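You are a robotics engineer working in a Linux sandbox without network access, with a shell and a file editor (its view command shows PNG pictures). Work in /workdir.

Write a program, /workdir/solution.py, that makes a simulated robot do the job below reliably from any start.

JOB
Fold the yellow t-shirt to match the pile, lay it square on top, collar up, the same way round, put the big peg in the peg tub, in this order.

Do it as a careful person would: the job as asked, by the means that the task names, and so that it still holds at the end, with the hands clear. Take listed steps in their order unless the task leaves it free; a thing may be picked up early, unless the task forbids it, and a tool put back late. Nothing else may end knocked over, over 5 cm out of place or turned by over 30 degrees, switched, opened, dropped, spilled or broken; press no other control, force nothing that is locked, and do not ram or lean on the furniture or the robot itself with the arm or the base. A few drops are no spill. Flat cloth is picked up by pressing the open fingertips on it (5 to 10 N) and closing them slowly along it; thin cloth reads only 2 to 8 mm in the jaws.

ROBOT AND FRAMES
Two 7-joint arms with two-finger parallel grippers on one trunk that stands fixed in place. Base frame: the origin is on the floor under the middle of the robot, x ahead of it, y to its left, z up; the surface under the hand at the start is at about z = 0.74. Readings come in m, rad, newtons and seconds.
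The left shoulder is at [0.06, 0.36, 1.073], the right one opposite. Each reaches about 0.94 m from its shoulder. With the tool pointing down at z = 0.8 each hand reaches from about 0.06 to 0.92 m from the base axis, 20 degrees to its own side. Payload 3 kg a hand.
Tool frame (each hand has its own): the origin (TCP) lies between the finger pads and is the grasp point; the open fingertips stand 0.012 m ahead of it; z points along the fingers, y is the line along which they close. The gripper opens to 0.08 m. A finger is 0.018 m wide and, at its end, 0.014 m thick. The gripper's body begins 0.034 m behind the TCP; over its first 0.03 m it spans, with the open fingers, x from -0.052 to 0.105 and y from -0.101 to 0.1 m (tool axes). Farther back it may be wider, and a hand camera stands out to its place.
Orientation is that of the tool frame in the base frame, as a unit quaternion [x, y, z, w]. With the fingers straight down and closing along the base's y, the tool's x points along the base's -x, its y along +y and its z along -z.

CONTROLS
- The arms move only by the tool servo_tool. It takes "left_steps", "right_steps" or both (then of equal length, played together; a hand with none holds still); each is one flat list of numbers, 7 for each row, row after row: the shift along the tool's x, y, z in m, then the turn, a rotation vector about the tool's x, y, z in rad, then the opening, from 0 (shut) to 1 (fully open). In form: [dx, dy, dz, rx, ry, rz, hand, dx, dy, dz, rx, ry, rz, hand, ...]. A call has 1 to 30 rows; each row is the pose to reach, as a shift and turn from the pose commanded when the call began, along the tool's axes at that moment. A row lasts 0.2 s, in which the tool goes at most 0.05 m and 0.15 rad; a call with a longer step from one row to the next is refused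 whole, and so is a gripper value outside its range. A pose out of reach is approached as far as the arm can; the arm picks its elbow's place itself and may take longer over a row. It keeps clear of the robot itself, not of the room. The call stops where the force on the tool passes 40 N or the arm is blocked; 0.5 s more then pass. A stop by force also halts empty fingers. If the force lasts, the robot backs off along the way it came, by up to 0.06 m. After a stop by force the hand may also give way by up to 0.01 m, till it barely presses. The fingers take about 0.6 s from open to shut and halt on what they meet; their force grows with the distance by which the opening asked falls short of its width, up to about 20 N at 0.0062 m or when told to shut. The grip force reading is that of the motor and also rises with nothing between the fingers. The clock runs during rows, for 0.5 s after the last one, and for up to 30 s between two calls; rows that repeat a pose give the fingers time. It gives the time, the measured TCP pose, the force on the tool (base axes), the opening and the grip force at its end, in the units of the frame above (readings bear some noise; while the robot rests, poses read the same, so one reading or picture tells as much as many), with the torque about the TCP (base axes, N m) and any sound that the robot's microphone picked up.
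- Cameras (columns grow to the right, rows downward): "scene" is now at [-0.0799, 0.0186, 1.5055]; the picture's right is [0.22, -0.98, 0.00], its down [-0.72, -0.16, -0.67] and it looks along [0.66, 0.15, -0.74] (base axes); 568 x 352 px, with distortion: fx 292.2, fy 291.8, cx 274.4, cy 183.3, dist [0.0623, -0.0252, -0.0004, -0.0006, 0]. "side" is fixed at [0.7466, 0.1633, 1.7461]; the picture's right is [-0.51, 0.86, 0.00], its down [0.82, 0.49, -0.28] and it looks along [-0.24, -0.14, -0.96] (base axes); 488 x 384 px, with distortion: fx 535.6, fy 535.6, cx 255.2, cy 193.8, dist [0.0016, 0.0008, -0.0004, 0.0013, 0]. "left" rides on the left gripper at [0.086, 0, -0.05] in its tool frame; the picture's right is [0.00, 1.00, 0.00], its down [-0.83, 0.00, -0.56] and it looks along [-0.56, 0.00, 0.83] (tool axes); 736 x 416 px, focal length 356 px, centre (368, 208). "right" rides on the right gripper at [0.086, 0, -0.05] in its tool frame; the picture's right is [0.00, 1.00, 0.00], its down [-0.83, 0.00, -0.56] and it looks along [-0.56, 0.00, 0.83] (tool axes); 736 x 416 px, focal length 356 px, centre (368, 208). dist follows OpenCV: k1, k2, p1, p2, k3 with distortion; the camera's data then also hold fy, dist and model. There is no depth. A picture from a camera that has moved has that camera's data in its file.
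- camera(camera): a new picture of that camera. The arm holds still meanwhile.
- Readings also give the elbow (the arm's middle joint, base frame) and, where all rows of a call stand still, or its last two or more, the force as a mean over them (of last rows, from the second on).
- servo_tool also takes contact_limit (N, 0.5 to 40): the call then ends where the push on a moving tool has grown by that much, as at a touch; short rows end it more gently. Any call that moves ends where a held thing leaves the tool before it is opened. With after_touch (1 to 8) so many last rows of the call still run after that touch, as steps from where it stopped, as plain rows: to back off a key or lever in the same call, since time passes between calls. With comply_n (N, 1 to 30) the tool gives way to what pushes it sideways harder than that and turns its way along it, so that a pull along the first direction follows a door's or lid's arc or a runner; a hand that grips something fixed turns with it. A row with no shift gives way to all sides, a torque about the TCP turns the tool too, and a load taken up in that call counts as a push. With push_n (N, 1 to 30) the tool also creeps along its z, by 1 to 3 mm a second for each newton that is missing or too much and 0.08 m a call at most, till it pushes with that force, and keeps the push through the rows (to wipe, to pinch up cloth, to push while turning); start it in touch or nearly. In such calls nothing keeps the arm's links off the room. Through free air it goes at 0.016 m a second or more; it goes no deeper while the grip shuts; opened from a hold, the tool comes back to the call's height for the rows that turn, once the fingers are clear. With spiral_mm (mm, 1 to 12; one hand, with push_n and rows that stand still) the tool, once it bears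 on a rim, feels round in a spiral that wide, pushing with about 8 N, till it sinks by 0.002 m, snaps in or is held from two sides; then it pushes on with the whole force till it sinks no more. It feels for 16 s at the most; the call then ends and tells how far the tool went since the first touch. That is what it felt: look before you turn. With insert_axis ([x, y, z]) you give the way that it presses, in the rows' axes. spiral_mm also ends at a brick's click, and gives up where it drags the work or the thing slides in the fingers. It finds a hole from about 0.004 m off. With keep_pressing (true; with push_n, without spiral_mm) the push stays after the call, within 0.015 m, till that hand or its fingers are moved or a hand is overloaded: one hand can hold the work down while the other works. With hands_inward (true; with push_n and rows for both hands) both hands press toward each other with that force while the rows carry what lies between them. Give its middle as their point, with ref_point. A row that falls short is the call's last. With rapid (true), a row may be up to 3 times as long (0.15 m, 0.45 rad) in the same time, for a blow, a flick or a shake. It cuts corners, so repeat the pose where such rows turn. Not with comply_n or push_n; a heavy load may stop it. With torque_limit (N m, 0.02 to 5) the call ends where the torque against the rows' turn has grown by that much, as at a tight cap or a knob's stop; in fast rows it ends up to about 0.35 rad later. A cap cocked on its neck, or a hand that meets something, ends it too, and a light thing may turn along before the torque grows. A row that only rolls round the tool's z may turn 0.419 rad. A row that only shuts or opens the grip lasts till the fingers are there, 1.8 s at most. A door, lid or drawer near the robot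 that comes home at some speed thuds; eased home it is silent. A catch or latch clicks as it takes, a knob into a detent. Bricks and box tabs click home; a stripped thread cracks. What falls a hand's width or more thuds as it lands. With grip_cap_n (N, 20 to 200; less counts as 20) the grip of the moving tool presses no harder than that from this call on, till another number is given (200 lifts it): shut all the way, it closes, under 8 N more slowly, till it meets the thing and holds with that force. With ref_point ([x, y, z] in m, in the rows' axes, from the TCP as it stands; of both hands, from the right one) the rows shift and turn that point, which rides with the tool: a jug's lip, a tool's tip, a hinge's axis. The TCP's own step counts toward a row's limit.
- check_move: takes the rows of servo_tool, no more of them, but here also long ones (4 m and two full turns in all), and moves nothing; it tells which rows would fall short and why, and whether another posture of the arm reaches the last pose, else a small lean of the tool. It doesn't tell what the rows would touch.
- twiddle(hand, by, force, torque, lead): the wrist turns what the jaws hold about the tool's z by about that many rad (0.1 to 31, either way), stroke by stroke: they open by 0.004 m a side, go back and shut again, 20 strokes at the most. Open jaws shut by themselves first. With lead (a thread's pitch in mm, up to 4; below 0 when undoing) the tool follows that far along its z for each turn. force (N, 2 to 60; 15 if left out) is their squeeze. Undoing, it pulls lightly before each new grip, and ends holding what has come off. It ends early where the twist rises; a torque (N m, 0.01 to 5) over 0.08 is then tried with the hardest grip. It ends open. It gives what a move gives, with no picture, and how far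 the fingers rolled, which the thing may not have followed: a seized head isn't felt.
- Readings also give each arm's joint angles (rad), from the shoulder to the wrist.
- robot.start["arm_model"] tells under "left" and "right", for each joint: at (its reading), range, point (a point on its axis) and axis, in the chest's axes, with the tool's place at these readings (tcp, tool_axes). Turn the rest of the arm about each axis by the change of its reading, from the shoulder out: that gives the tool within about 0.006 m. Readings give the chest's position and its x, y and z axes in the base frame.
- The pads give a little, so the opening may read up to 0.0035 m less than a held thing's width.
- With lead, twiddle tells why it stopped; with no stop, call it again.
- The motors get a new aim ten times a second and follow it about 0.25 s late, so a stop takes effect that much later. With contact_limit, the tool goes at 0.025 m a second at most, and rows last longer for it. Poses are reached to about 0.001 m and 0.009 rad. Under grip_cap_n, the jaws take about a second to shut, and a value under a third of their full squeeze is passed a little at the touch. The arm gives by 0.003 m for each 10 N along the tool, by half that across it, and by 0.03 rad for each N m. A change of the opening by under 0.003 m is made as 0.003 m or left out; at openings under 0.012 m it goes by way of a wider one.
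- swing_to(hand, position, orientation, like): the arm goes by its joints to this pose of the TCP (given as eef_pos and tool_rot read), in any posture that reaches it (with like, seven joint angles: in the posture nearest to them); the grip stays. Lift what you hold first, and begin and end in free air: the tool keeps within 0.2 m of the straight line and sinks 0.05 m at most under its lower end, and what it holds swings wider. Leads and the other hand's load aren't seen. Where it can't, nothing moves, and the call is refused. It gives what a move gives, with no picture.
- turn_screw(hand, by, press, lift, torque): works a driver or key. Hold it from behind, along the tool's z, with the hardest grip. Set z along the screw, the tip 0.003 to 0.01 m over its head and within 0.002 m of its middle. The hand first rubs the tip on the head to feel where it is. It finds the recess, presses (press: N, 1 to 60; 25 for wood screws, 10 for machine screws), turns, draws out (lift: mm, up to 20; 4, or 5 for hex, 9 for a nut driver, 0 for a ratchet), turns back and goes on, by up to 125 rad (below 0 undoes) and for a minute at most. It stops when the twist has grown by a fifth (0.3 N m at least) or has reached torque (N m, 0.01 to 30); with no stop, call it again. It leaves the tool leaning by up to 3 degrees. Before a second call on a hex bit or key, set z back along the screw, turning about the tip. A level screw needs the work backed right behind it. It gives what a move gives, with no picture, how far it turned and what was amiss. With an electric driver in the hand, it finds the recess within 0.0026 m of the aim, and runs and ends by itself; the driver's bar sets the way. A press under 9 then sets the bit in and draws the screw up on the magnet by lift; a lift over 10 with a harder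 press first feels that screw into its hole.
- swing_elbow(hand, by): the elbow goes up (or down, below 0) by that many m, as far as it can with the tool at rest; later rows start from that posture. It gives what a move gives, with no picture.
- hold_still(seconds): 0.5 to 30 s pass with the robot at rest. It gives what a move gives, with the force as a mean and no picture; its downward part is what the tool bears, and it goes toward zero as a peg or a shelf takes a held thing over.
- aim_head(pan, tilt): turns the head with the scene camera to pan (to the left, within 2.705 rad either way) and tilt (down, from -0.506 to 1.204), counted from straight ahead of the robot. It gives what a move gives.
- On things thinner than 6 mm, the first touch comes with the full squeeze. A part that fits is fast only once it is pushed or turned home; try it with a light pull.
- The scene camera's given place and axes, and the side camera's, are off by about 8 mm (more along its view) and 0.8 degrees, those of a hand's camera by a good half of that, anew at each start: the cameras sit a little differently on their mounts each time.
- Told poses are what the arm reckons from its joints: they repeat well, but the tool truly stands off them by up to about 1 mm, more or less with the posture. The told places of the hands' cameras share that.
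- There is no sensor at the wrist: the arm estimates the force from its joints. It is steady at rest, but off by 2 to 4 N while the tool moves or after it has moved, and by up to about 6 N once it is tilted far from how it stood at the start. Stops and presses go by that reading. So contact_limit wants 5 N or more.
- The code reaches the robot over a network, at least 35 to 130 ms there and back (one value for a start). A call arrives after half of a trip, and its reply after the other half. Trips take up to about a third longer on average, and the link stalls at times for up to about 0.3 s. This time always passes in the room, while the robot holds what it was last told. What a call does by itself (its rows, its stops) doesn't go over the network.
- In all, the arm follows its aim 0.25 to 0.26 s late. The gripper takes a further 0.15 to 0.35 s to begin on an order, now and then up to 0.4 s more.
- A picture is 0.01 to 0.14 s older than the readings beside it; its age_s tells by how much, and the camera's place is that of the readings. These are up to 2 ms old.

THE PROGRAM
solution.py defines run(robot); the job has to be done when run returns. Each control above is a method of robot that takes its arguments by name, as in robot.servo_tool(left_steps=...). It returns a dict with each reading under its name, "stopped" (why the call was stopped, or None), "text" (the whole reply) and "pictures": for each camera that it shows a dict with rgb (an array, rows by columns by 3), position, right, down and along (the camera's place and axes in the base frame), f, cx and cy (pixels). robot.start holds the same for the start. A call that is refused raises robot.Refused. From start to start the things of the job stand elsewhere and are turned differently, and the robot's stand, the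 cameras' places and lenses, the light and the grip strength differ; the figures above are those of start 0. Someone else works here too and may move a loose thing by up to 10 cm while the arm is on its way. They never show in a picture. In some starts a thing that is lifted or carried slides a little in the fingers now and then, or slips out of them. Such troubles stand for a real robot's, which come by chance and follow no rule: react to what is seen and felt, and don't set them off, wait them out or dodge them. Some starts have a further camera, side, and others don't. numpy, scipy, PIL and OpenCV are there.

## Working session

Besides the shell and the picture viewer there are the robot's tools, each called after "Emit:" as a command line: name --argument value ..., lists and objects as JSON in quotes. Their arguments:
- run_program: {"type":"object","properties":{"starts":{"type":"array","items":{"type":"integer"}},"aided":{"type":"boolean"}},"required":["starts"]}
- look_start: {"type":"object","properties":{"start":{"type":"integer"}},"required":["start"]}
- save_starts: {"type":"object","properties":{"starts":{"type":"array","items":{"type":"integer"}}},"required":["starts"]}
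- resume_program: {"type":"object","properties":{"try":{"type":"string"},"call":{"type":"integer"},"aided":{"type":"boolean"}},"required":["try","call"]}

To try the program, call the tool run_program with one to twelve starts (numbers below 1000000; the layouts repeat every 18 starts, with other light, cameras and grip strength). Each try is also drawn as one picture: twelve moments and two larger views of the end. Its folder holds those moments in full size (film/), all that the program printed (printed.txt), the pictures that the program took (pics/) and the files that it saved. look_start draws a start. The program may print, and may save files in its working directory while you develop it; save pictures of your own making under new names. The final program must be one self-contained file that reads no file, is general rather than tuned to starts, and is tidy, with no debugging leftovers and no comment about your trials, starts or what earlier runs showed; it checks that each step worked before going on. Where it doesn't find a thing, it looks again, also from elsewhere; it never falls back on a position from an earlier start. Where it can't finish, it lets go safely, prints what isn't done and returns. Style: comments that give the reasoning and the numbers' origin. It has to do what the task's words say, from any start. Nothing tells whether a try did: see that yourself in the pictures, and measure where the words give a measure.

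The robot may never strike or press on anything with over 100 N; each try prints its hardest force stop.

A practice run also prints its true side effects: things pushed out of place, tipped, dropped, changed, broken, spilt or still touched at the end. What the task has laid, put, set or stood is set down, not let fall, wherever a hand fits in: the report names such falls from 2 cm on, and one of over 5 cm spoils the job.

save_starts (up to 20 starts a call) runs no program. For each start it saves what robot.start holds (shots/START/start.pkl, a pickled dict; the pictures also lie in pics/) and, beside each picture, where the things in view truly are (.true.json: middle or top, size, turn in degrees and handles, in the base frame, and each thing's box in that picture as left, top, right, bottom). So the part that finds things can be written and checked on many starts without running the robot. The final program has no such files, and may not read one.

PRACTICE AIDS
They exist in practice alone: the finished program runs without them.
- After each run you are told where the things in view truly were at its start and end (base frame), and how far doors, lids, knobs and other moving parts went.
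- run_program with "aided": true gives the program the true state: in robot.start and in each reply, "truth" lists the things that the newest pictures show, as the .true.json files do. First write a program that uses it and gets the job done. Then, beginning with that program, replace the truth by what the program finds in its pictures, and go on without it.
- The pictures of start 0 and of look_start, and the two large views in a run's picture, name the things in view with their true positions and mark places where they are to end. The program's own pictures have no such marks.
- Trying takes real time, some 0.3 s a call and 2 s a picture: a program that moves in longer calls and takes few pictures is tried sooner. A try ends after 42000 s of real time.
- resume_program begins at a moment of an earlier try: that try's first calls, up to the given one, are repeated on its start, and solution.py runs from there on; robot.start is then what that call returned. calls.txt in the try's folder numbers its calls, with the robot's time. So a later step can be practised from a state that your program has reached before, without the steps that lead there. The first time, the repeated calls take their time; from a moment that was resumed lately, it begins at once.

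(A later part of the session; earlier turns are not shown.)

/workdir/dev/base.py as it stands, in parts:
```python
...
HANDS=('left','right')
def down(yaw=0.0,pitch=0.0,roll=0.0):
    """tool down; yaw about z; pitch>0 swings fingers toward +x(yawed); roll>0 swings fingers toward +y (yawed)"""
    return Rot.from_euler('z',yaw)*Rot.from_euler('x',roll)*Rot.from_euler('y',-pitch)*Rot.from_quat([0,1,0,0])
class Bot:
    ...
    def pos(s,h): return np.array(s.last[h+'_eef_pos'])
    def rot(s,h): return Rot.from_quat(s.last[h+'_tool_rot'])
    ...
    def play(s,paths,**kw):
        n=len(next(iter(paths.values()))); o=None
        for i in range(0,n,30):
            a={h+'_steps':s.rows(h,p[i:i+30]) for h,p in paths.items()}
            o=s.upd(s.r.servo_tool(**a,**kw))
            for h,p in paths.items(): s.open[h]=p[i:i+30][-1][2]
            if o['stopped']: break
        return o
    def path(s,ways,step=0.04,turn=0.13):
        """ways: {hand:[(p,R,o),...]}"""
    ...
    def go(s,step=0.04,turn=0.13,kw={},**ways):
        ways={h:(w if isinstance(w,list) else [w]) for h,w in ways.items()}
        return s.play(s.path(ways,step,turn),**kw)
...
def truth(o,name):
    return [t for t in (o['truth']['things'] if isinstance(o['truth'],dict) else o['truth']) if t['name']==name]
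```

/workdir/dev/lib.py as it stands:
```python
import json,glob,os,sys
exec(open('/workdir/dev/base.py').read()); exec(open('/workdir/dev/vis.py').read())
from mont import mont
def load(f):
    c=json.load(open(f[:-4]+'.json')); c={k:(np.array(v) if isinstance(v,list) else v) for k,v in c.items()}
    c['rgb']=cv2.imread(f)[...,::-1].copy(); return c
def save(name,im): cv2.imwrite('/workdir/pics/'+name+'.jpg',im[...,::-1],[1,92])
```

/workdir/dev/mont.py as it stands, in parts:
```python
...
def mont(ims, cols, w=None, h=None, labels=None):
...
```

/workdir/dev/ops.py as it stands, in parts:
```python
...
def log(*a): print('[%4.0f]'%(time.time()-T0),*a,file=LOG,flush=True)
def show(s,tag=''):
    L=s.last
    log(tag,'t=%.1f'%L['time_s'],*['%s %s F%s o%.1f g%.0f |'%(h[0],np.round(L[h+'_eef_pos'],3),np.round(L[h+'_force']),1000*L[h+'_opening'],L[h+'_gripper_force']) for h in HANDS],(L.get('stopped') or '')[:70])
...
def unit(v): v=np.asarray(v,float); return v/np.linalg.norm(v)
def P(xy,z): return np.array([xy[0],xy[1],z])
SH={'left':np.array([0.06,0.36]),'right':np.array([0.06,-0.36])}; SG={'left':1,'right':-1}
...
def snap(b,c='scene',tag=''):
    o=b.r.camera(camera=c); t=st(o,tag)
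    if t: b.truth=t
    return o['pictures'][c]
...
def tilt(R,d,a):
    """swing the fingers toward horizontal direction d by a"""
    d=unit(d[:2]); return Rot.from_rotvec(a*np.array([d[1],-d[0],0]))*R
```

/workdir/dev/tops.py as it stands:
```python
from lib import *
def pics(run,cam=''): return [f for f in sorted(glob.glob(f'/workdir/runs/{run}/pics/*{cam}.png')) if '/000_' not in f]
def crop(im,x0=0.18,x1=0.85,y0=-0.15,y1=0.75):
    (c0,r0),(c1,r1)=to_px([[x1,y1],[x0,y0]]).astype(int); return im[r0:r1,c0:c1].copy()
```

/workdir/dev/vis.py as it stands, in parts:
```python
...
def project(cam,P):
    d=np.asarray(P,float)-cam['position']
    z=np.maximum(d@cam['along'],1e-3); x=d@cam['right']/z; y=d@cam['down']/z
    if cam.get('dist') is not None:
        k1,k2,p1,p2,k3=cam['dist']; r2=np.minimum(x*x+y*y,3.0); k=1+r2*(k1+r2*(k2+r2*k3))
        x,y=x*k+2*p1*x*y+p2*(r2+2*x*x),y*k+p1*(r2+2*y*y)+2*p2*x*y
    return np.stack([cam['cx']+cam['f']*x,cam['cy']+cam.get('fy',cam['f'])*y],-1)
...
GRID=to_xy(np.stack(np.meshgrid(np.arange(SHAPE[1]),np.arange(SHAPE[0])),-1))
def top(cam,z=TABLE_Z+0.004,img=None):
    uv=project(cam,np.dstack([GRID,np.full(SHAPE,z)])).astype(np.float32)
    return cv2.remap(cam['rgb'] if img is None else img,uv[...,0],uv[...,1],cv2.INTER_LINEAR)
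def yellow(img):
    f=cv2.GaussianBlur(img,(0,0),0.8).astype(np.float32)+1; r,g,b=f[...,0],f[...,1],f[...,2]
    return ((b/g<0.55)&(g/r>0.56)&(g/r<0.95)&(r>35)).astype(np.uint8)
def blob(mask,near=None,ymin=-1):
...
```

View /workdir/pics/m.jpg

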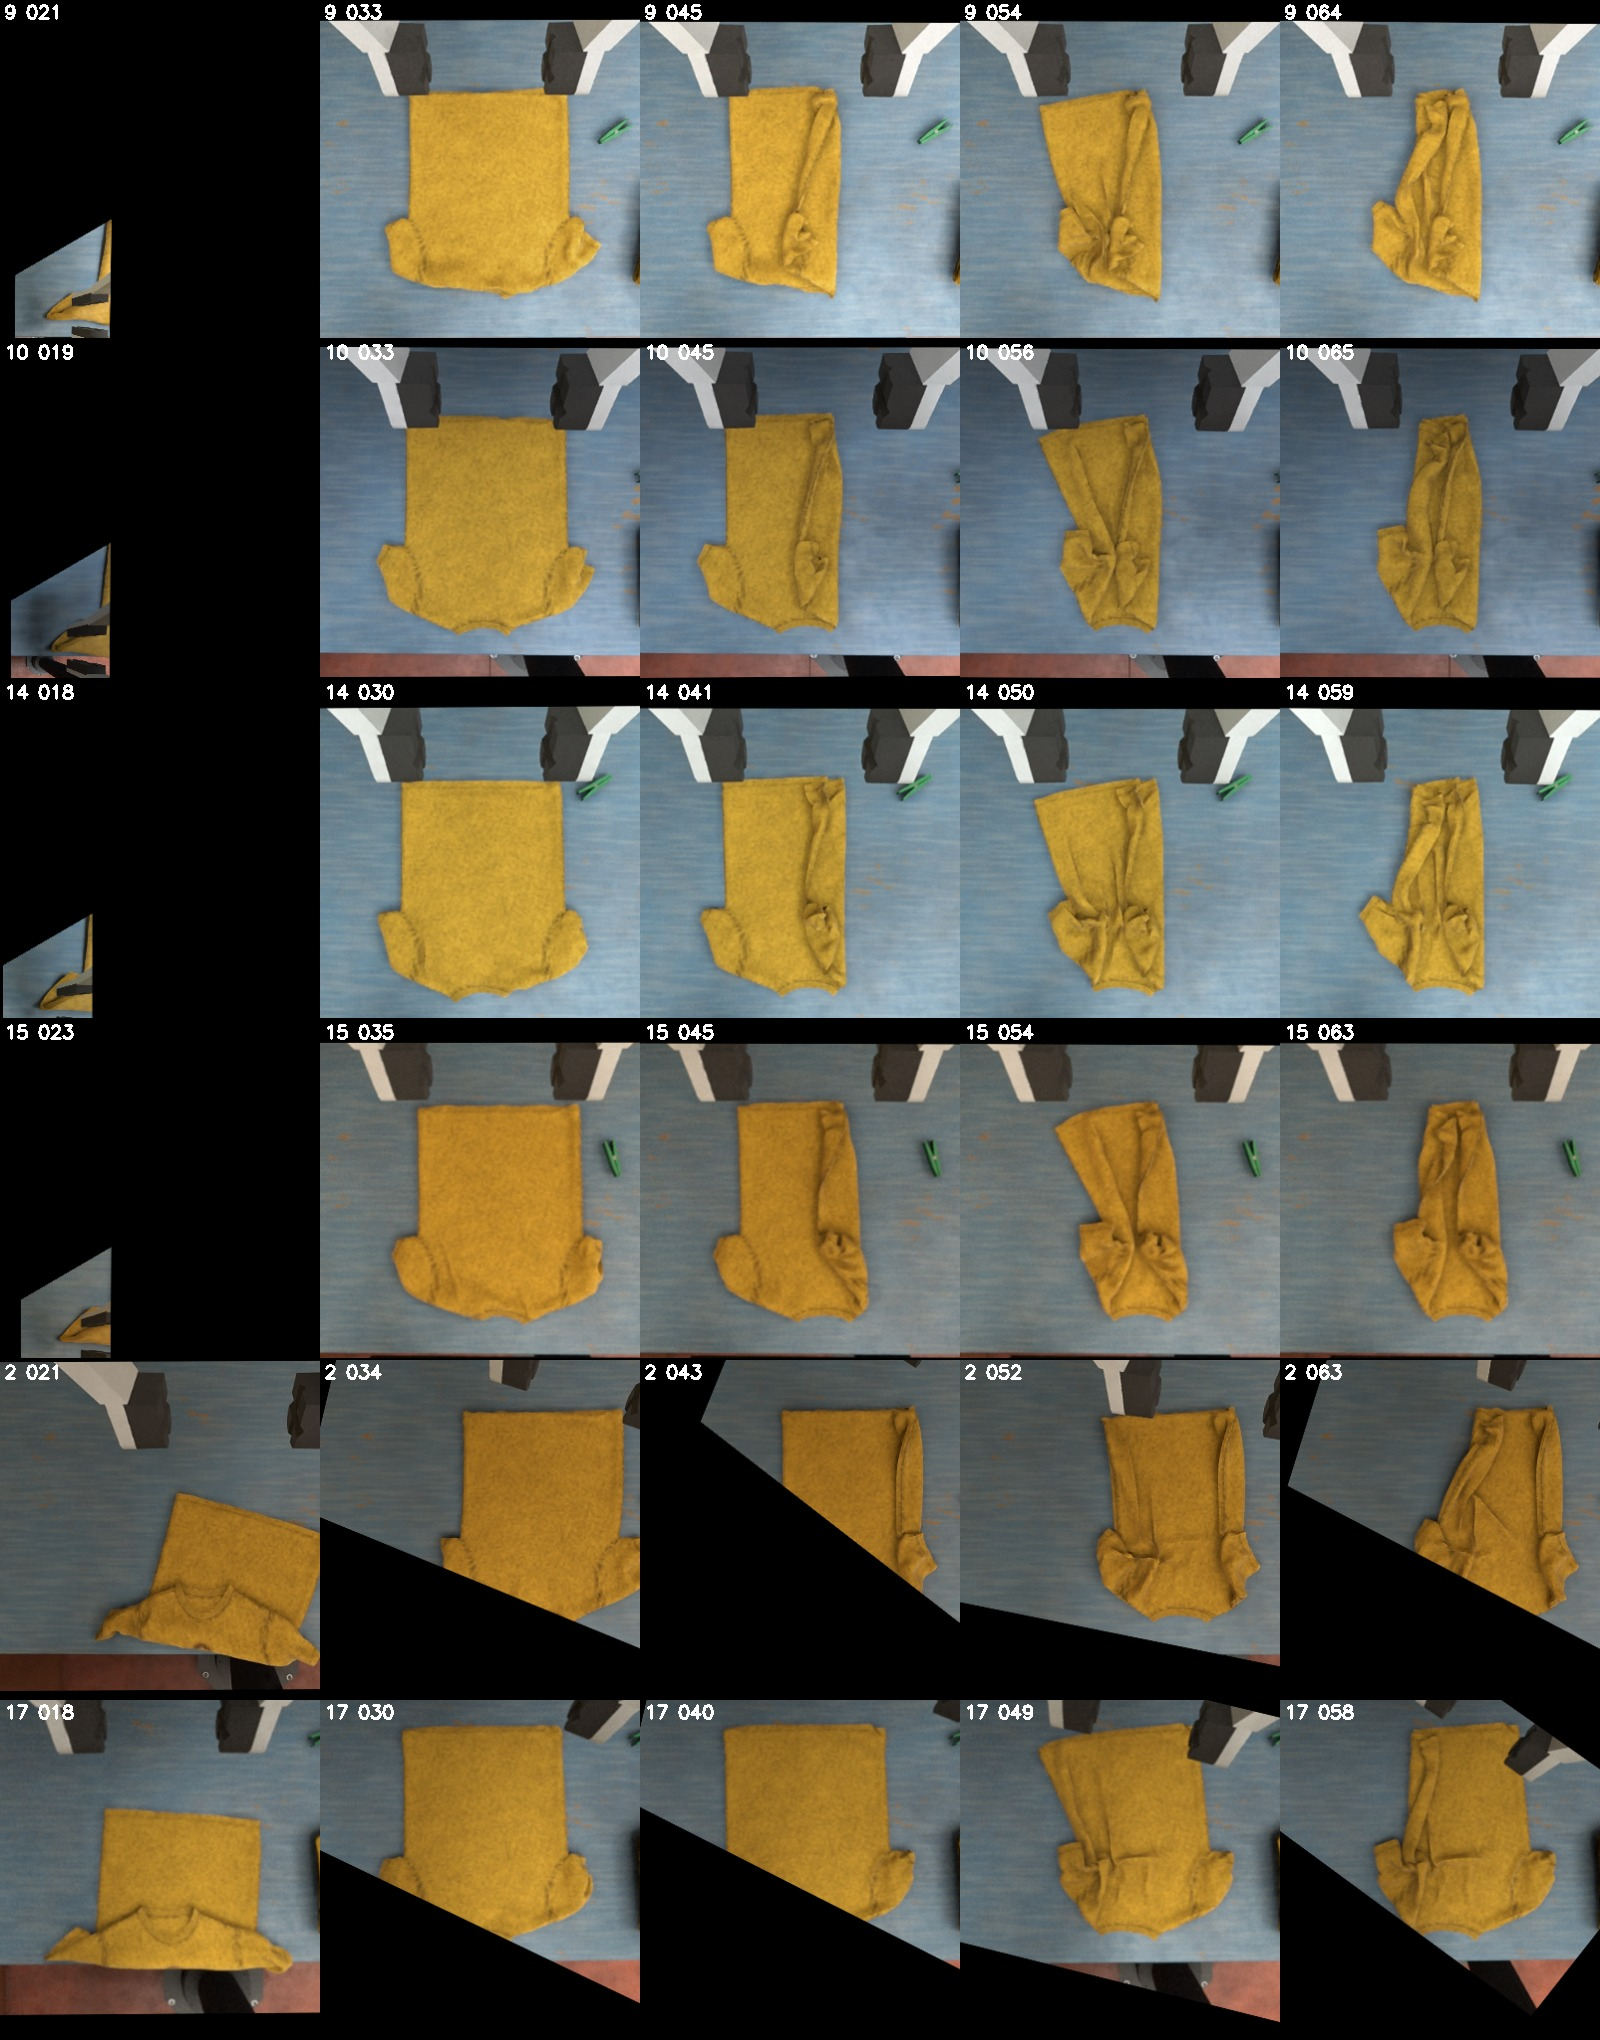

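```bash
cd /workdir; for s in 0 11 1 2 17; do echo == $s; grep -v '   T' runs/007_start$s/log.txt | sed -E 's/^\[ *[0-9]+\] //; s/F\[[^]]*\]//g; s/o[0-9.]* g[0-9]* //g' | grep -v again | sed -n '5,13p'; done; grep 'T sleeves laid' runs/007_start{0,11,1}/log.txt; grep 'T flat' runs/007_start*/log.txt | cut -c1-170; cd dev;  python3 -c "
from tops import *
ims=[];L=[]
for s in (0,11,1,2):
    r=f'007_start{s}'; S=pics(r,'scene')
    for f in S[1:4]:
        c=load(f); ims.append(c['rgb']); L.append(f'{s} '+os.path.basename(f)[:3])
save('m',mont(ims,3,500,310,L))
"
```

```text
== 0
yc 0.17700000000000002
both t=37.5 l [0.628 0.404 1.13 ]  | r [ 0.627 -0.047  1.128]  | 
laid t=43.3 l [0.288 0.402 0.766]  | r [ 0.289 -0.048  0.764]  | 
hem 0.27190788077968625
pinch0 2.0s t=51.7 l [0.345 0.371 0.833]  | r [ 0.368 -0.039  0.824]  | 
hem up t=52.5 l [0.354 0.367 0.837]  | r [ 0.398 -0.026  0.846]  | 
laid t=53.3 l [0.352 0.366 0.841]  | r [ 0.384 -0.018  0.884]  | 
pinch0 2.1s t=59.3 l [0.407 0.255 0.822]  | r [ 0.364 -0.024  0.866]  | 
folded t=60.5 l [0.428 0.213 0.812]  | r [ 0.355 -0.026  0.847]  | 
== 11
yc 0.12
both t=21.9 l [0.623 0.346 1.13 ]  | r [ 0.625 -0.103  1.126]  | 
laid t=27.3 l [0.283 0.346 0.766]  | r [ 0.285 -0.106  0.764]  | 
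hem 0.272473315743761
pinch0 2.2s t=36.6 l [0.339 0.309 0.843]  | r [ 0.362 -0.099  0.831]  | 
hem up t=37.4 l [0.354 0.305 0.849]  | r [ 0.398 -0.083  0.855]  | 
laid t=39.0 l [0.352 0.304 0.852]  | r [ 0.383 -0.074  0.899]  | 
pinch0 2.4s t=44.9 l [0.381 0.232 0.836]  | r [ 0.368 -0.081  0.892]  | 
folded t=46.0 l [0.404 0.178 0.822]  | r [ 0.356 -0.085  0.869]  | 
== 1
yc 0.12
both t=32.0 l [0.651 0.344 1.13 ]  | r [ 0.65  -0.104  1.126]  | 
laid t=35.8 l [0.31  0.344 0.765]  | r [ 0.309 -0.106  0.766]  | 
hem 0.27126885761647207
== 2
yc 0.12
both t=31.4 l [0.676 0.34  1.13 ]  | r [ 0.676 -0.104  1.129]  | 
laid t=34.5 l [0.336 0.347 0.765]  | r [ 0.337 -0.106  0.767]  | 
hem 0.28324276359656536
pinch2 2.8s t=51.8 l [0.608 0.201 0.755]  | r [ 0.528 -0.072  0.754]  | 
hem up t=55.6 l [0.397 0.259 1.188]  | r [ 0.396 -0.021  1.187]  | 
laid t=60.2 l [0.766 0.262 0.768]  | r [ 0.765 -0.022  0.77 ]  | 
pinch2 2.9s t=73.8 l [ 0.774 -0.026  0.758]  | r [ 0.49  -0.083  0.755]  | 
folded t=76.3 l [0.775 0.02  0.795]  | r [ 0.491 -0.003  0.834]  | 
== 17
yc 0.23500000000000001
both t=21.1 l [0.709 0.46  1.129]  | r [0.708 0.009 1.121]  | 
laid t=24.3 l [0.369 0.461 0.764]  | r [0.366 0.011 0.767]  | 
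hem 0.27501954335188505
pinch3 1.8s t=39.7 l [0.648 0.332 0.755]  | r [0.624 0.06  0.754]  | 
hem up t=43.0 l [0.429 0.372 1.189]  | r [0.427 0.096 1.188]  | 
laid t=47.1 l [0.798 0.374 0.768]  | r [0.799 0.097 0.769]  | 
pinch3 1.7s t=57.5 l [0.805 0.096 0.756]  | r [0.548 0.044 0.756]  | 
folded t=59.7 l [0.804 0.13  0.79 ]  | r [0.546 0.078 0.808]  | 
runs/007_start0/log.txt:[1176]    T sleeves laid [[0.587, 0.287, 0.742], [0.553, -0.015, 0.749], [0.294, -0.057, 0.747], [0.286, 0.405, 0.747]] [0.38, 0.163, 0.746] 0.71 0.772 
runs/007_start11/log.txt:[ 747]    T sleeves laid [[0.576, 0.216, 0.742], [0.524, -0.084, 0.742], [0.282, -0.122, 0.741], [0.283, 0.343, 0.752]] [0.375, 0.104, 0.746] 0.69 0.772 
runs/007_start1/log.txt:[ 926]    T sleeves laid [[0.582, 0.197, 0.742], [0.516, -0.099, 0.743], [0.332, -0.112, 0.747], [0.311, 0.352, 0.749]] [0.413, 0.115, 0.746] 0.65 0.765 
runs/007_start0/log.txt:[1185]    T flat [[0.587, 0.287, 0.742], [0.553, -0.015, 0.749], [0.294, -0.057, 0.747], [0.286, 0.405, 0.747]] [0.38, 0.163, 0.746] 0.71 0.772 
runs/007_start10/log.txt:[1491]    T flat [[0.718, 0.397, 0.742], [0.725, 0.081, 0.747], [0.415, 0.034, 0.741], [0.419, 0.4, 0.744]] [0.306, 0.242, 0.742] 0.95 0.768 
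runs/007_start11/log.txt:[ 756]    T flat [[0.576, 0.216, 0.742], [0.524, -0.084, 0.742], [0.282, -0.122, 0.741], [0.283, 0.343, 0.752]] [0.375, 0.104, 0.746] 0.69 0.772 
runs/007_start14/log.txt:[ 992]    T flat [[0.682, 0.407, 0.742], [0.685, 0.09, 0.748], [0.377, 0.052, 0.741], [0.375, 0.39, 0.744]] [0.265, 0.243, 0.742] 0.93 0.765 
runs/007_start15/log.txt:[1471]    T flat [[0.691, 0.37, 0.742], [0.698, 0.054, 0.749], [0.387, 0.018, 0.741], [0.391, 0.377, 0.741]] [0.279, 0.209, 0.742] 0.93 0.771 
runs/007_start17/log.txt:[ 994]    T flat [[0.819, 0.393, 0.742], [0.823, 0.084, 0.752], [0.518, 0.02, 0.741], [0.514, 0.386, 0.747]] [0.405, 0.228, 0.742] 0.94 0.769 
runs/007_start2/log.txt:[1337]    T flat [[0.785, 0.277, 0.742], [0.792, -0.039, 0.748], [0.459, -0.103, 0.746], [0.468, 0.264, 0.741]] [0.374, 0.13, 0.742] 0.92 0.766 
runs/007_start3/log.txt:[1694]    T flat [[0.684, 0.256, 0.742], [0.675, -0.022, 0.743], [0.623, -0.001, 0.745], [0.33, 0.208, 0.744]] [0.455, 0.002, 0.751] 0.57 0.789 
runs/007_start5/log.txt:[1259]    T flat [[0.819, 0.345, 0.742], [0.827, 0.042, 0.742], [0.528, -0.013, 0.741], [0.537, 0.368, 0.748]] [0.41, 0.175, 0.742] 0.93 0.77 
runs/007_start6/log.txt:[1245]    T flat [[0.773, 0.45, 0.743], [0.78, 0.145, 0.742], [0.48, 0.091, 0.741], [0.464, 0.466, 0.741]] [0.365, 0.278, 0.744] 0.92 0.772 
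runs/007_start9/log.txt:[1411]    T flat [[0.696, 0.382, 0.742], [0.702, 0.067, 0.748], [0.379, 0.01, 0.743], [0.38, 0.377, 0.741]] [0.297, 0.229, 0.743] 0.91 0.765 
```

View /workdir/pics/m.jpg

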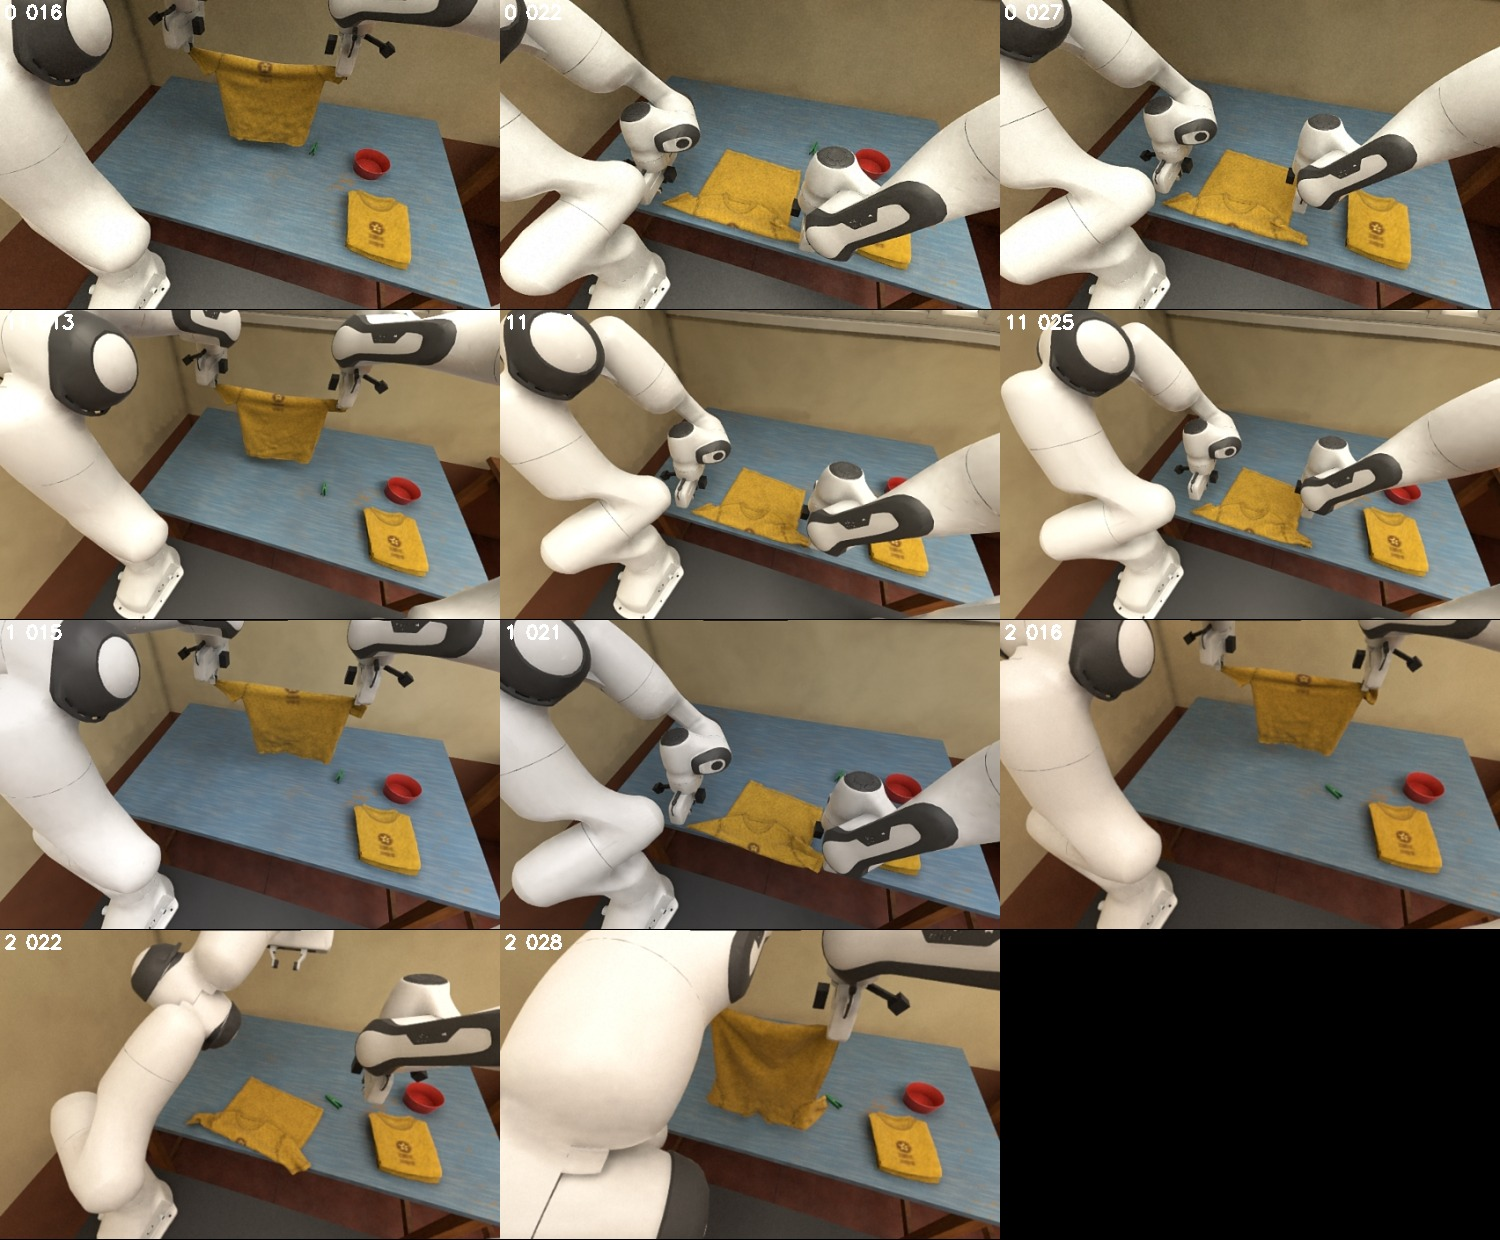

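```bash
cd /workdir/dev; cat >> tops.py <<'E'
def hi(c,x0,x1,y0,y1,res=0.001,z=0.744):
    xs=np.arange(x1,x0,-res); ys=np.arange(y1,y0,-res); Y,X=np.meshgrid(ys,xs)
    uv=project(c,np.dstack([X,Y,np.full(X.shape,z)])).astype(np.float32)
    return cv2.remap(c['rgb'],uv[...,0],uv[...,1],cv2.INTER_CUBIC)
E
python3 -c "
from tops import *
ims=[];L=[]
for s,k,x,y in ((10,2,0.27,0.24),(14,2,0.23,0.24),(6,2,0.33,0.28),(10,3,0.27,0.24),(14,3,0.23,0.24),(6,3,0.33,0.28)):
    r=f'007_start{s}'; f=pics(r,'left')[k]
    c=load(f); ims.append(np.clip(hi(c,x,x+0.5,y-0.28,y+0.28)*1.15,0,255).astype(np.uint8)); L.append(f'{s} '+os.path.basename(f)[:3])
save('m',mont(ims,3,560,500,L))
"
```

```text
(no output)
```

View /workdir/pics/m.jpg

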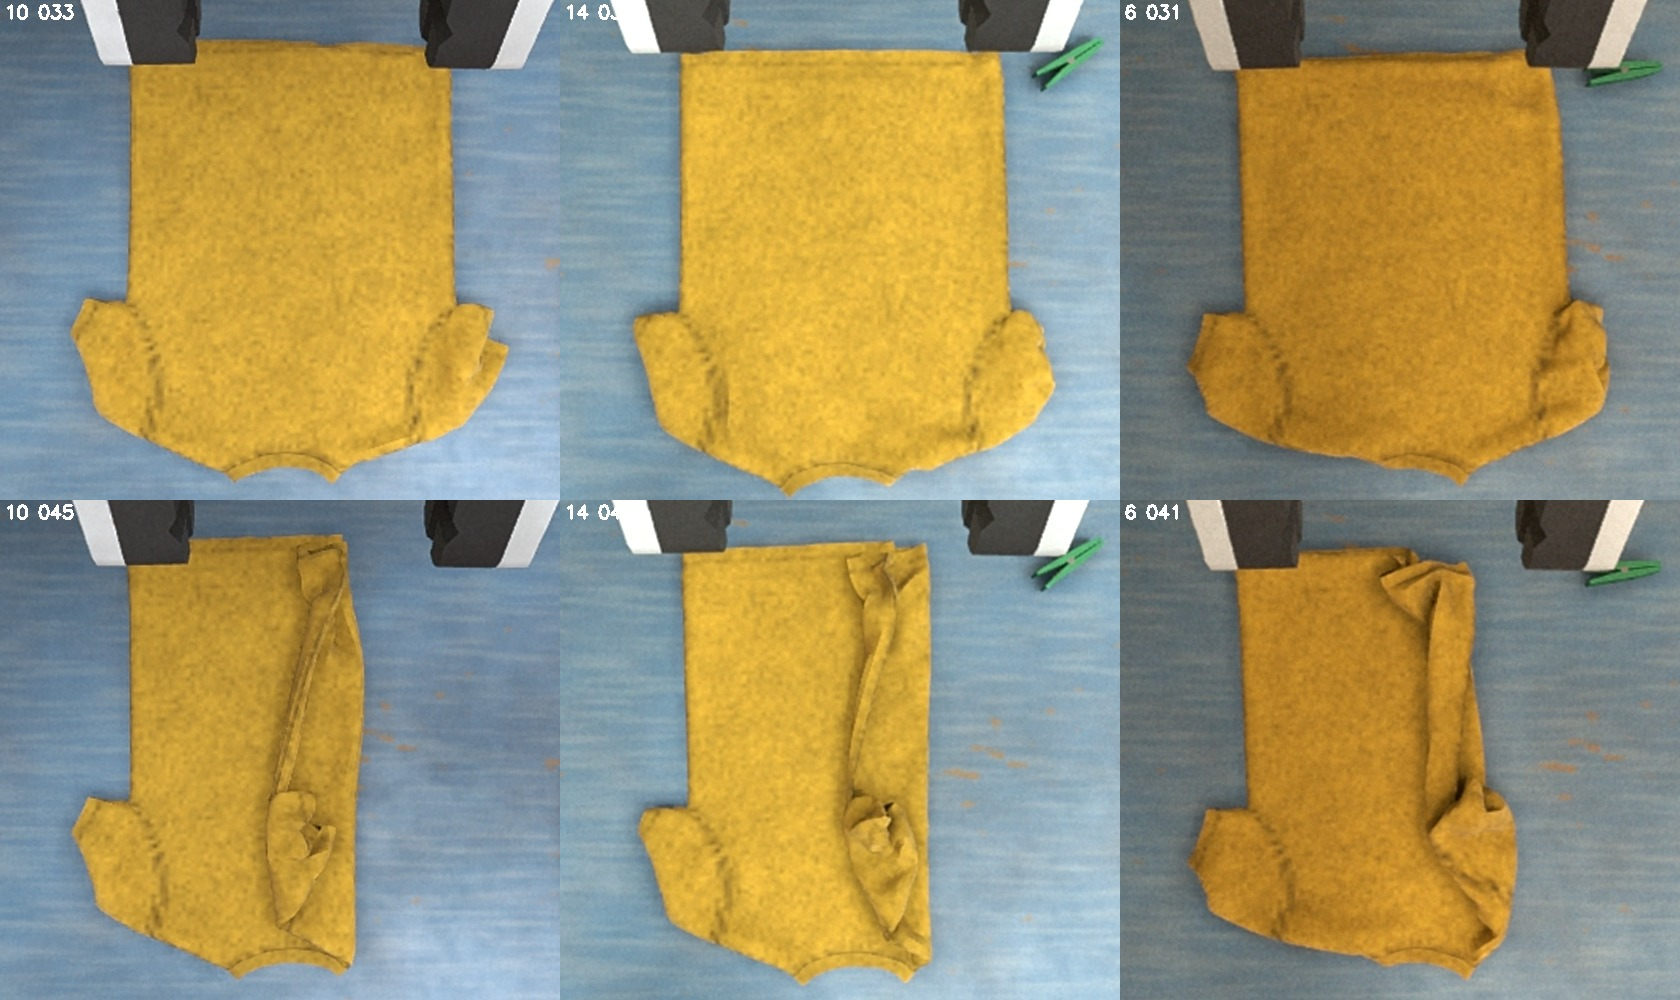

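```bash
cd /workdir; cat runs/007_start10/calls.txt | sed -n '18,34p' | tr '\n' ';'; grep -v '   T' runs/007_start10/log.txt | sed -n '10,14p' | cut -c1-60
cat >> dev/ops.py <<'E'
def oc(b): return np.array(b.truth['own_corners'])[:,:2]
def nip(b,hands,z=0.7525,**kw):
    """close while the hands make small moves, so that no row waits for the fingers"""
    t=b.last['time_s']; paths={}
    for h in hands:
        p,R,o=b.pos(h),b.rot(h),b.open[h]; zz=z[h] if isinstance(z,dict) else z
        paths[h]=[(P(p,zz),R*Rot.from_rotvec([0,0,0.012*(i%2)]),o if i==0 else 0) for i in range(5)]
    b.play(paths,**kw); b.show('nip %.1fs'%(b.last['time_s']-t))
def release(b,hands=HANDS,o=0.3,shift=None):
    paths={}
    for h in hands:
        s=np.zeros(3) if shift is None else np.array(shift[h] if isinstance(shift,dict) else shift)
        paths[h]=[(b.pos(h),b.rot(h)*Rot.from_rotvec([0,0,0.012*(i%2)]),o) for i in range(4)]+[(b.pos(h)+s*k+[0,0,0.02*k*k],b.rot(h),o) for k in (0.5,1,1.5)]
    b.play(paths)
def overview(b,xy,tag,right=None):
    w=dict(left=[(b.pos('left')+[0,0,0.04],),([xy[0]+0.12,xy[1]+0.03,1.17],down(0,-0.45),1)])
    w['right']=[(b.pos('right')+[0,0,0.04],),right or ([0.42,-0.15,0.95],)]
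    b.go(**w,step=0.048); c=snap(b,'left',tag); snap(b); return c
E
cat > dev/e6.py <<'E'
def frame(b):
    C=oc(b)
    if C[0][1]<C[1][1]: C=C[[1,0,3,2]]
    hm=(C[0]+C[1])/2; ax=unit(hm-np.array(b.truth['neck'][:2])); return hm,ax,np.array([-ax[1],ax[0]])
def edge(pts,hm,ax,e,s,along):
    q=pts[np.abs((pts-hm)@ax-along)<0.01]; return ((q-hm)@e*s).max()
def side(b,cam,hm,ax,e,s,HW=0.088,W=0.028,d=0.012,lean=0.0):
    pts=GRID[blob(yellow(top(cam)),hm)>0]; G={}
    for h,along in (('left',-0.022),('right',-0.335)):
        ed=edge(pts,hm,ax,e,s,along); p=hm+along*ax+s*e*(ed-d); yaw=np.arctan2(ax[1],ax[0])+(0 if h=='right' else 0)
        G[h]=(p,yaw,ed-d-HW,ed-d-W/2-HW); log(h,'edge',ed,p)
    def ori(h,q,yaw):
        r=np.linalg.norm(q-SH[h]); return tilt(down(yaw),ax,np.clip((r-0.775)/0.15,0,0.5))
    b.go(**{h:[(P(p,0.80),ori(h,p,yaw),W/0.08),(P(p,0.759),)] for h,(p,yaw,_,_) in G.items()},step=0.048)
    nip(b,HANDS,grip_cap_n=20); snap(b,'left'); snap(b,'right')
    w={}
    for h,(p,yaw,r0,a) in G.items():
        f=p-s*e*r0; w[h]=[]
        for t in np.linspace(0,np.pi,11)[1:]:
            rad=(r0+(a-0.004-r0)*min(1,t/1.0))*(1-0.12*abs(np.sin(2*t)))
            q=f+s*e*rad*np.cos(t); w[h].append((P(q,0.754+rad*np.sin(t)+0.008*t/np.pi),tilt(ori(h,q,yaw),-s*e,lean*t/np.pi)))
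    b.go(**w,step=0.04); b.show('folded'); snap(b,'left'); snap(b,'right')
    release(b,shift=P(-s*e*0.008,0))
def run(robot):
    b=Bot(robot)
    b.go(left=([0.62,0.27,1.17],down(0,-0.45),1)); cam=snap(b,'left'); hm,ax,e=frame(b)
    side(b,cam,hm,ax,e,-1)
    overview(b,[0.5,0.24],'right')
E
cat dev/base.py dev/vis.py dev/ops.py dev/e6.py > solution.py
```

```text
18 46.6 s servo_tool;19 52.7 s servo_tool;20 52.8 s camera;21 56.5 s servo_tool;22 56.6 s camera;23 61.1 s servo_tool;24 63.1 s servo_tool;25 66.8 s servo_tool;26 66.8 s camera;27 66.9 s camera;28 71.1 s servo_tool;29 77.2 s servo_tool;30 78.8 s servo_tool;31 82.6 s servo_tool;32 82.7 s camera;33 83.8 s servo_tool;34 88.5 s servo_tool;[1081] pinch3 6.5s t=46.6 l [0.539 0.314 0.755] F[-2. -0.  7
[1265] again 6.1s t=52.7 l [0.539 0.314 0.755] F[-2. -0.  7.
[1368] hem up t=56.5 l [0.33  0.376 1.187] F[ 0.  1. -0.] o3
[1453] laid t=61.1 l [0.7   0.379 0.77 ] F[-2. -0.  1.] o3.6
[1579] pinch3 6.1s t=77.2 l [0.708 0.092 0.754] F[-1.  0.  5
```

```bash
cd /workdir; ls; ls dev runs; cat dev/base.py dev/vis.py
```

```text
__pycache__
dev
pics
runs
shots
solution.py
start0
dev:
base.py
e1.py
e2.py
e3.py
e4.py
e5.py
e6.py
lib.py
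mont.py
ops.py
show.py
tops.py
vis.py

runs:
002_start8
003_start0
004_start0
005_start0
005_start12
005_start4
005_start9
006_start0
006_start1
006_start10
006_start11
006_start14
006_start15
006_start17
006_start2
006_start3
006_start5
006_start6
006_start9
007_start0
007_start1
007_start10
007_start11
007_start14
007_start15
007_start17
007_start2
007_start3
007_start5
007_start6
007_start9
import time, pickle
import numpy as np, cv2
from scipy.spatial.transform import Rotation as Rot, Slerp
HANDS=('left','right')
def down(yaw=0.0,pitch=0.0,roll=0.0):
    """tool down; yaw about z; pitch>0 swings fingers toward +x(yawed); roll>0 swings fingers toward +y (yawed)"""
    return Rot.from_euler('z',yaw)*Rot.from_euler('x',roll)*Rot.from_euler('y',-pitch)*Rot.from_quat([0,1,0,0])
class Bot:
    def __init__(s,robot):
        s.r=robot; s.last=dict(robot.start); s.open={h:min(1,max(0,robot.start[h+'_opening']/0.08)) for h in HANDS}
        for h in HANDS:
            if s.last[h+'_gripper_force']>5: s.open[h]=0.0
        s.n=0
    def upd(s,o):
        s.last.update({k:v for k,v in o.items()}); return o
    def pos(s,h): return np.array(s.last[h+'_eef_pos'])
    def rot(s,h): return Rot.from_quat(s.last[h+'_tool_rot'])
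    def force(s,h): return np.array(s.last[h+'_force'])
    def rows(s,h,poses):
        p0,R0=s.pos(h),s.rot(h); out=[]
        for p,R,o in poses:
            out+=list(R0.inv().apply(np.array(p)-p0))+list((R0.inv()*R).as_rotvec())+[o]
        return [float(x) for x in out]
    def play(s,paths,**kw):
        n=len(next(iter(paths.values()))); o=None
        for i in range(0,n,30):
            a={h+'_steps':s.rows(h,p[i:i+30]) for h,p in paths.items()}
            o=s.upd(s.r.servo_tool(**a,**kw))
            for h,p in paths.items(): s.open[h]=p[i:i+30][-1][2]
            if o['stopped']: break
        return o
    def path(s,ways,step=0.04,turn=0.13):
        """ways: {hand:[(p,R,o),...]}"""
        cur={h:(s.pos(h),s.rot(h),s.open[h]) for h in ways}; out={h:[] for h in ways}
        for k in range(len(next(iter(ways.values())))):
            nxt={}; n=1
            for h in ways:
                w=list(ways[h][k])+[None]*2
                nxt[h]=tuple(c if v is None else v for c,v in zip(cur[h],w[:3]))
                n=max(n,int(np.ceil(np.linalg.norm(np.array(nxt[h][0])-cur[h][0])/step)),int(np.ceil((cur[h][1].inv()*nxt[h][1]).magnitude()/turn)))
            for h in ways:
                (p0,R0,o0),(p1,R1,o1)=cur[h],nxt[h]; rv=(R0.inv()*R1).as_rotvec()
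                for i in range(1,n+1):
                    t=i/n; out[h].append((p0+(np.array(p1)-p0)*t,R0*Rot.from_rotvec(rv*t),o0+(o1-o0)*t))
                cur[h]=(np.array(p1,float),R1,o1)
        return out
    def go(s,step=0.04,turn=0.13,kw={},**ways):
        ways={h:(w if isinstance(w,list) else [w]) for h,w in ways.items()}
        return s.play(s.path(ways,step,turn),**kw)
    def cam(s,c):
        o=s.upd(s.r.camera(camera=c)); return o['pictures'][c]
    def show(s,tag=''):
        L=s.last
        print(tag,'t=%.1f'%L['time_s'],*['%s p=%s F=%s o=%.4f g=%.1f |'%(h[0],np.round(L[h+'_eef_pos'],4),np.round(L[h+'_force'],1),L[h+'_opening'],L[h+'_gripper_force']) for h in HANDS],L.get('stopped'))
def truth(o,name):
    return [t for t in (o['truth']['things'] if isinstance(o['truth'],dict) else o['truth']) if t['name']==name]
TABLE_Z=0.74
def project(cam,P):
    d=np.asarray(P,float)-cam['position']
    z=np.maximum(d@cam['along'],1e-3); x=d@cam['right']/z; y=d@cam['down']/z
    if cam.get('dist') is not None:
        k1,k2,p1,p2,k3=cam['dist']; r2=np.minimum(x*x+y*y,3.0); k=1+r2*(k1+r2*(k2+r2*k3))
        x,y=x*k+2*p1*x*y+p2*(r2+2*x*x),y*k+p1*(r2+2*y*y)+2*p2*x*y
    return np.stack([cam['cx']+cam['f']*x,cam['cy']+cam.get('fy',cam['f'])*y],-1)
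X1,Y1,RES=1.15,0.95,0.002
SHAPE=(500,850)
def to_xy(cr):
    cr=np.asarray(cr,float); return np.stack([X1-cr[...,1]*RES,Y1-cr[...,0]*RES],-1)
def to_px(xy):
    xy=np.asarray(xy,float); return np.stack([(Y1-xy[...,1])/RES,(X1-xy[...,0])/RES],-1)
GRID=to_xy(np.stack(np.meshgrid(np.arange(SHAPE[1]),np.arange(SHAPE[0])),-1))
def top(cam,z=TABLE_Z+0.004,img=None):
    uv=project(cam,np.dstack([GRID,np.full(SHAPE,z)])).astype(np.float32)
    return cv2.remap(cam['rgb'] if img is None else img,uv[...,0],uv[...,1],cv2.INTER_LINEAR)
def yellow(img):
    f=cv2.GaussianBlur(img,(0,0),0.8).astype(np.float32)+1; r,g,b=f[...,0],f[...,1],f[...,2]
    return ((b/g<0.55)&(g/r>0.56)&(g/r<0.95)&(r>35)).astype(np.uint8)
def blob(mask,near=None,ymin=-1):
    m=cv2.morphologyEx(mask,cv2.MORPH_OPEN,np.ones((3,3),np.uint8))
    n,lab,stats,cen=cv2.connectedComponentsWithStats(m)
    best=None
    for i in range(1,n):
        if stats[i,4]*RES**2<0.003 or to_xy(cen[i])[1]<ymin: continue
        sc=-stats[i,4] if near is None else np.linalg.norm(GRID[lab==i]-near,axis=1).min()
        if best is None or sc<best[0]: best=(sc,i)
    return None if best is None else (lab==best[1]).astype(np.uint8)
```

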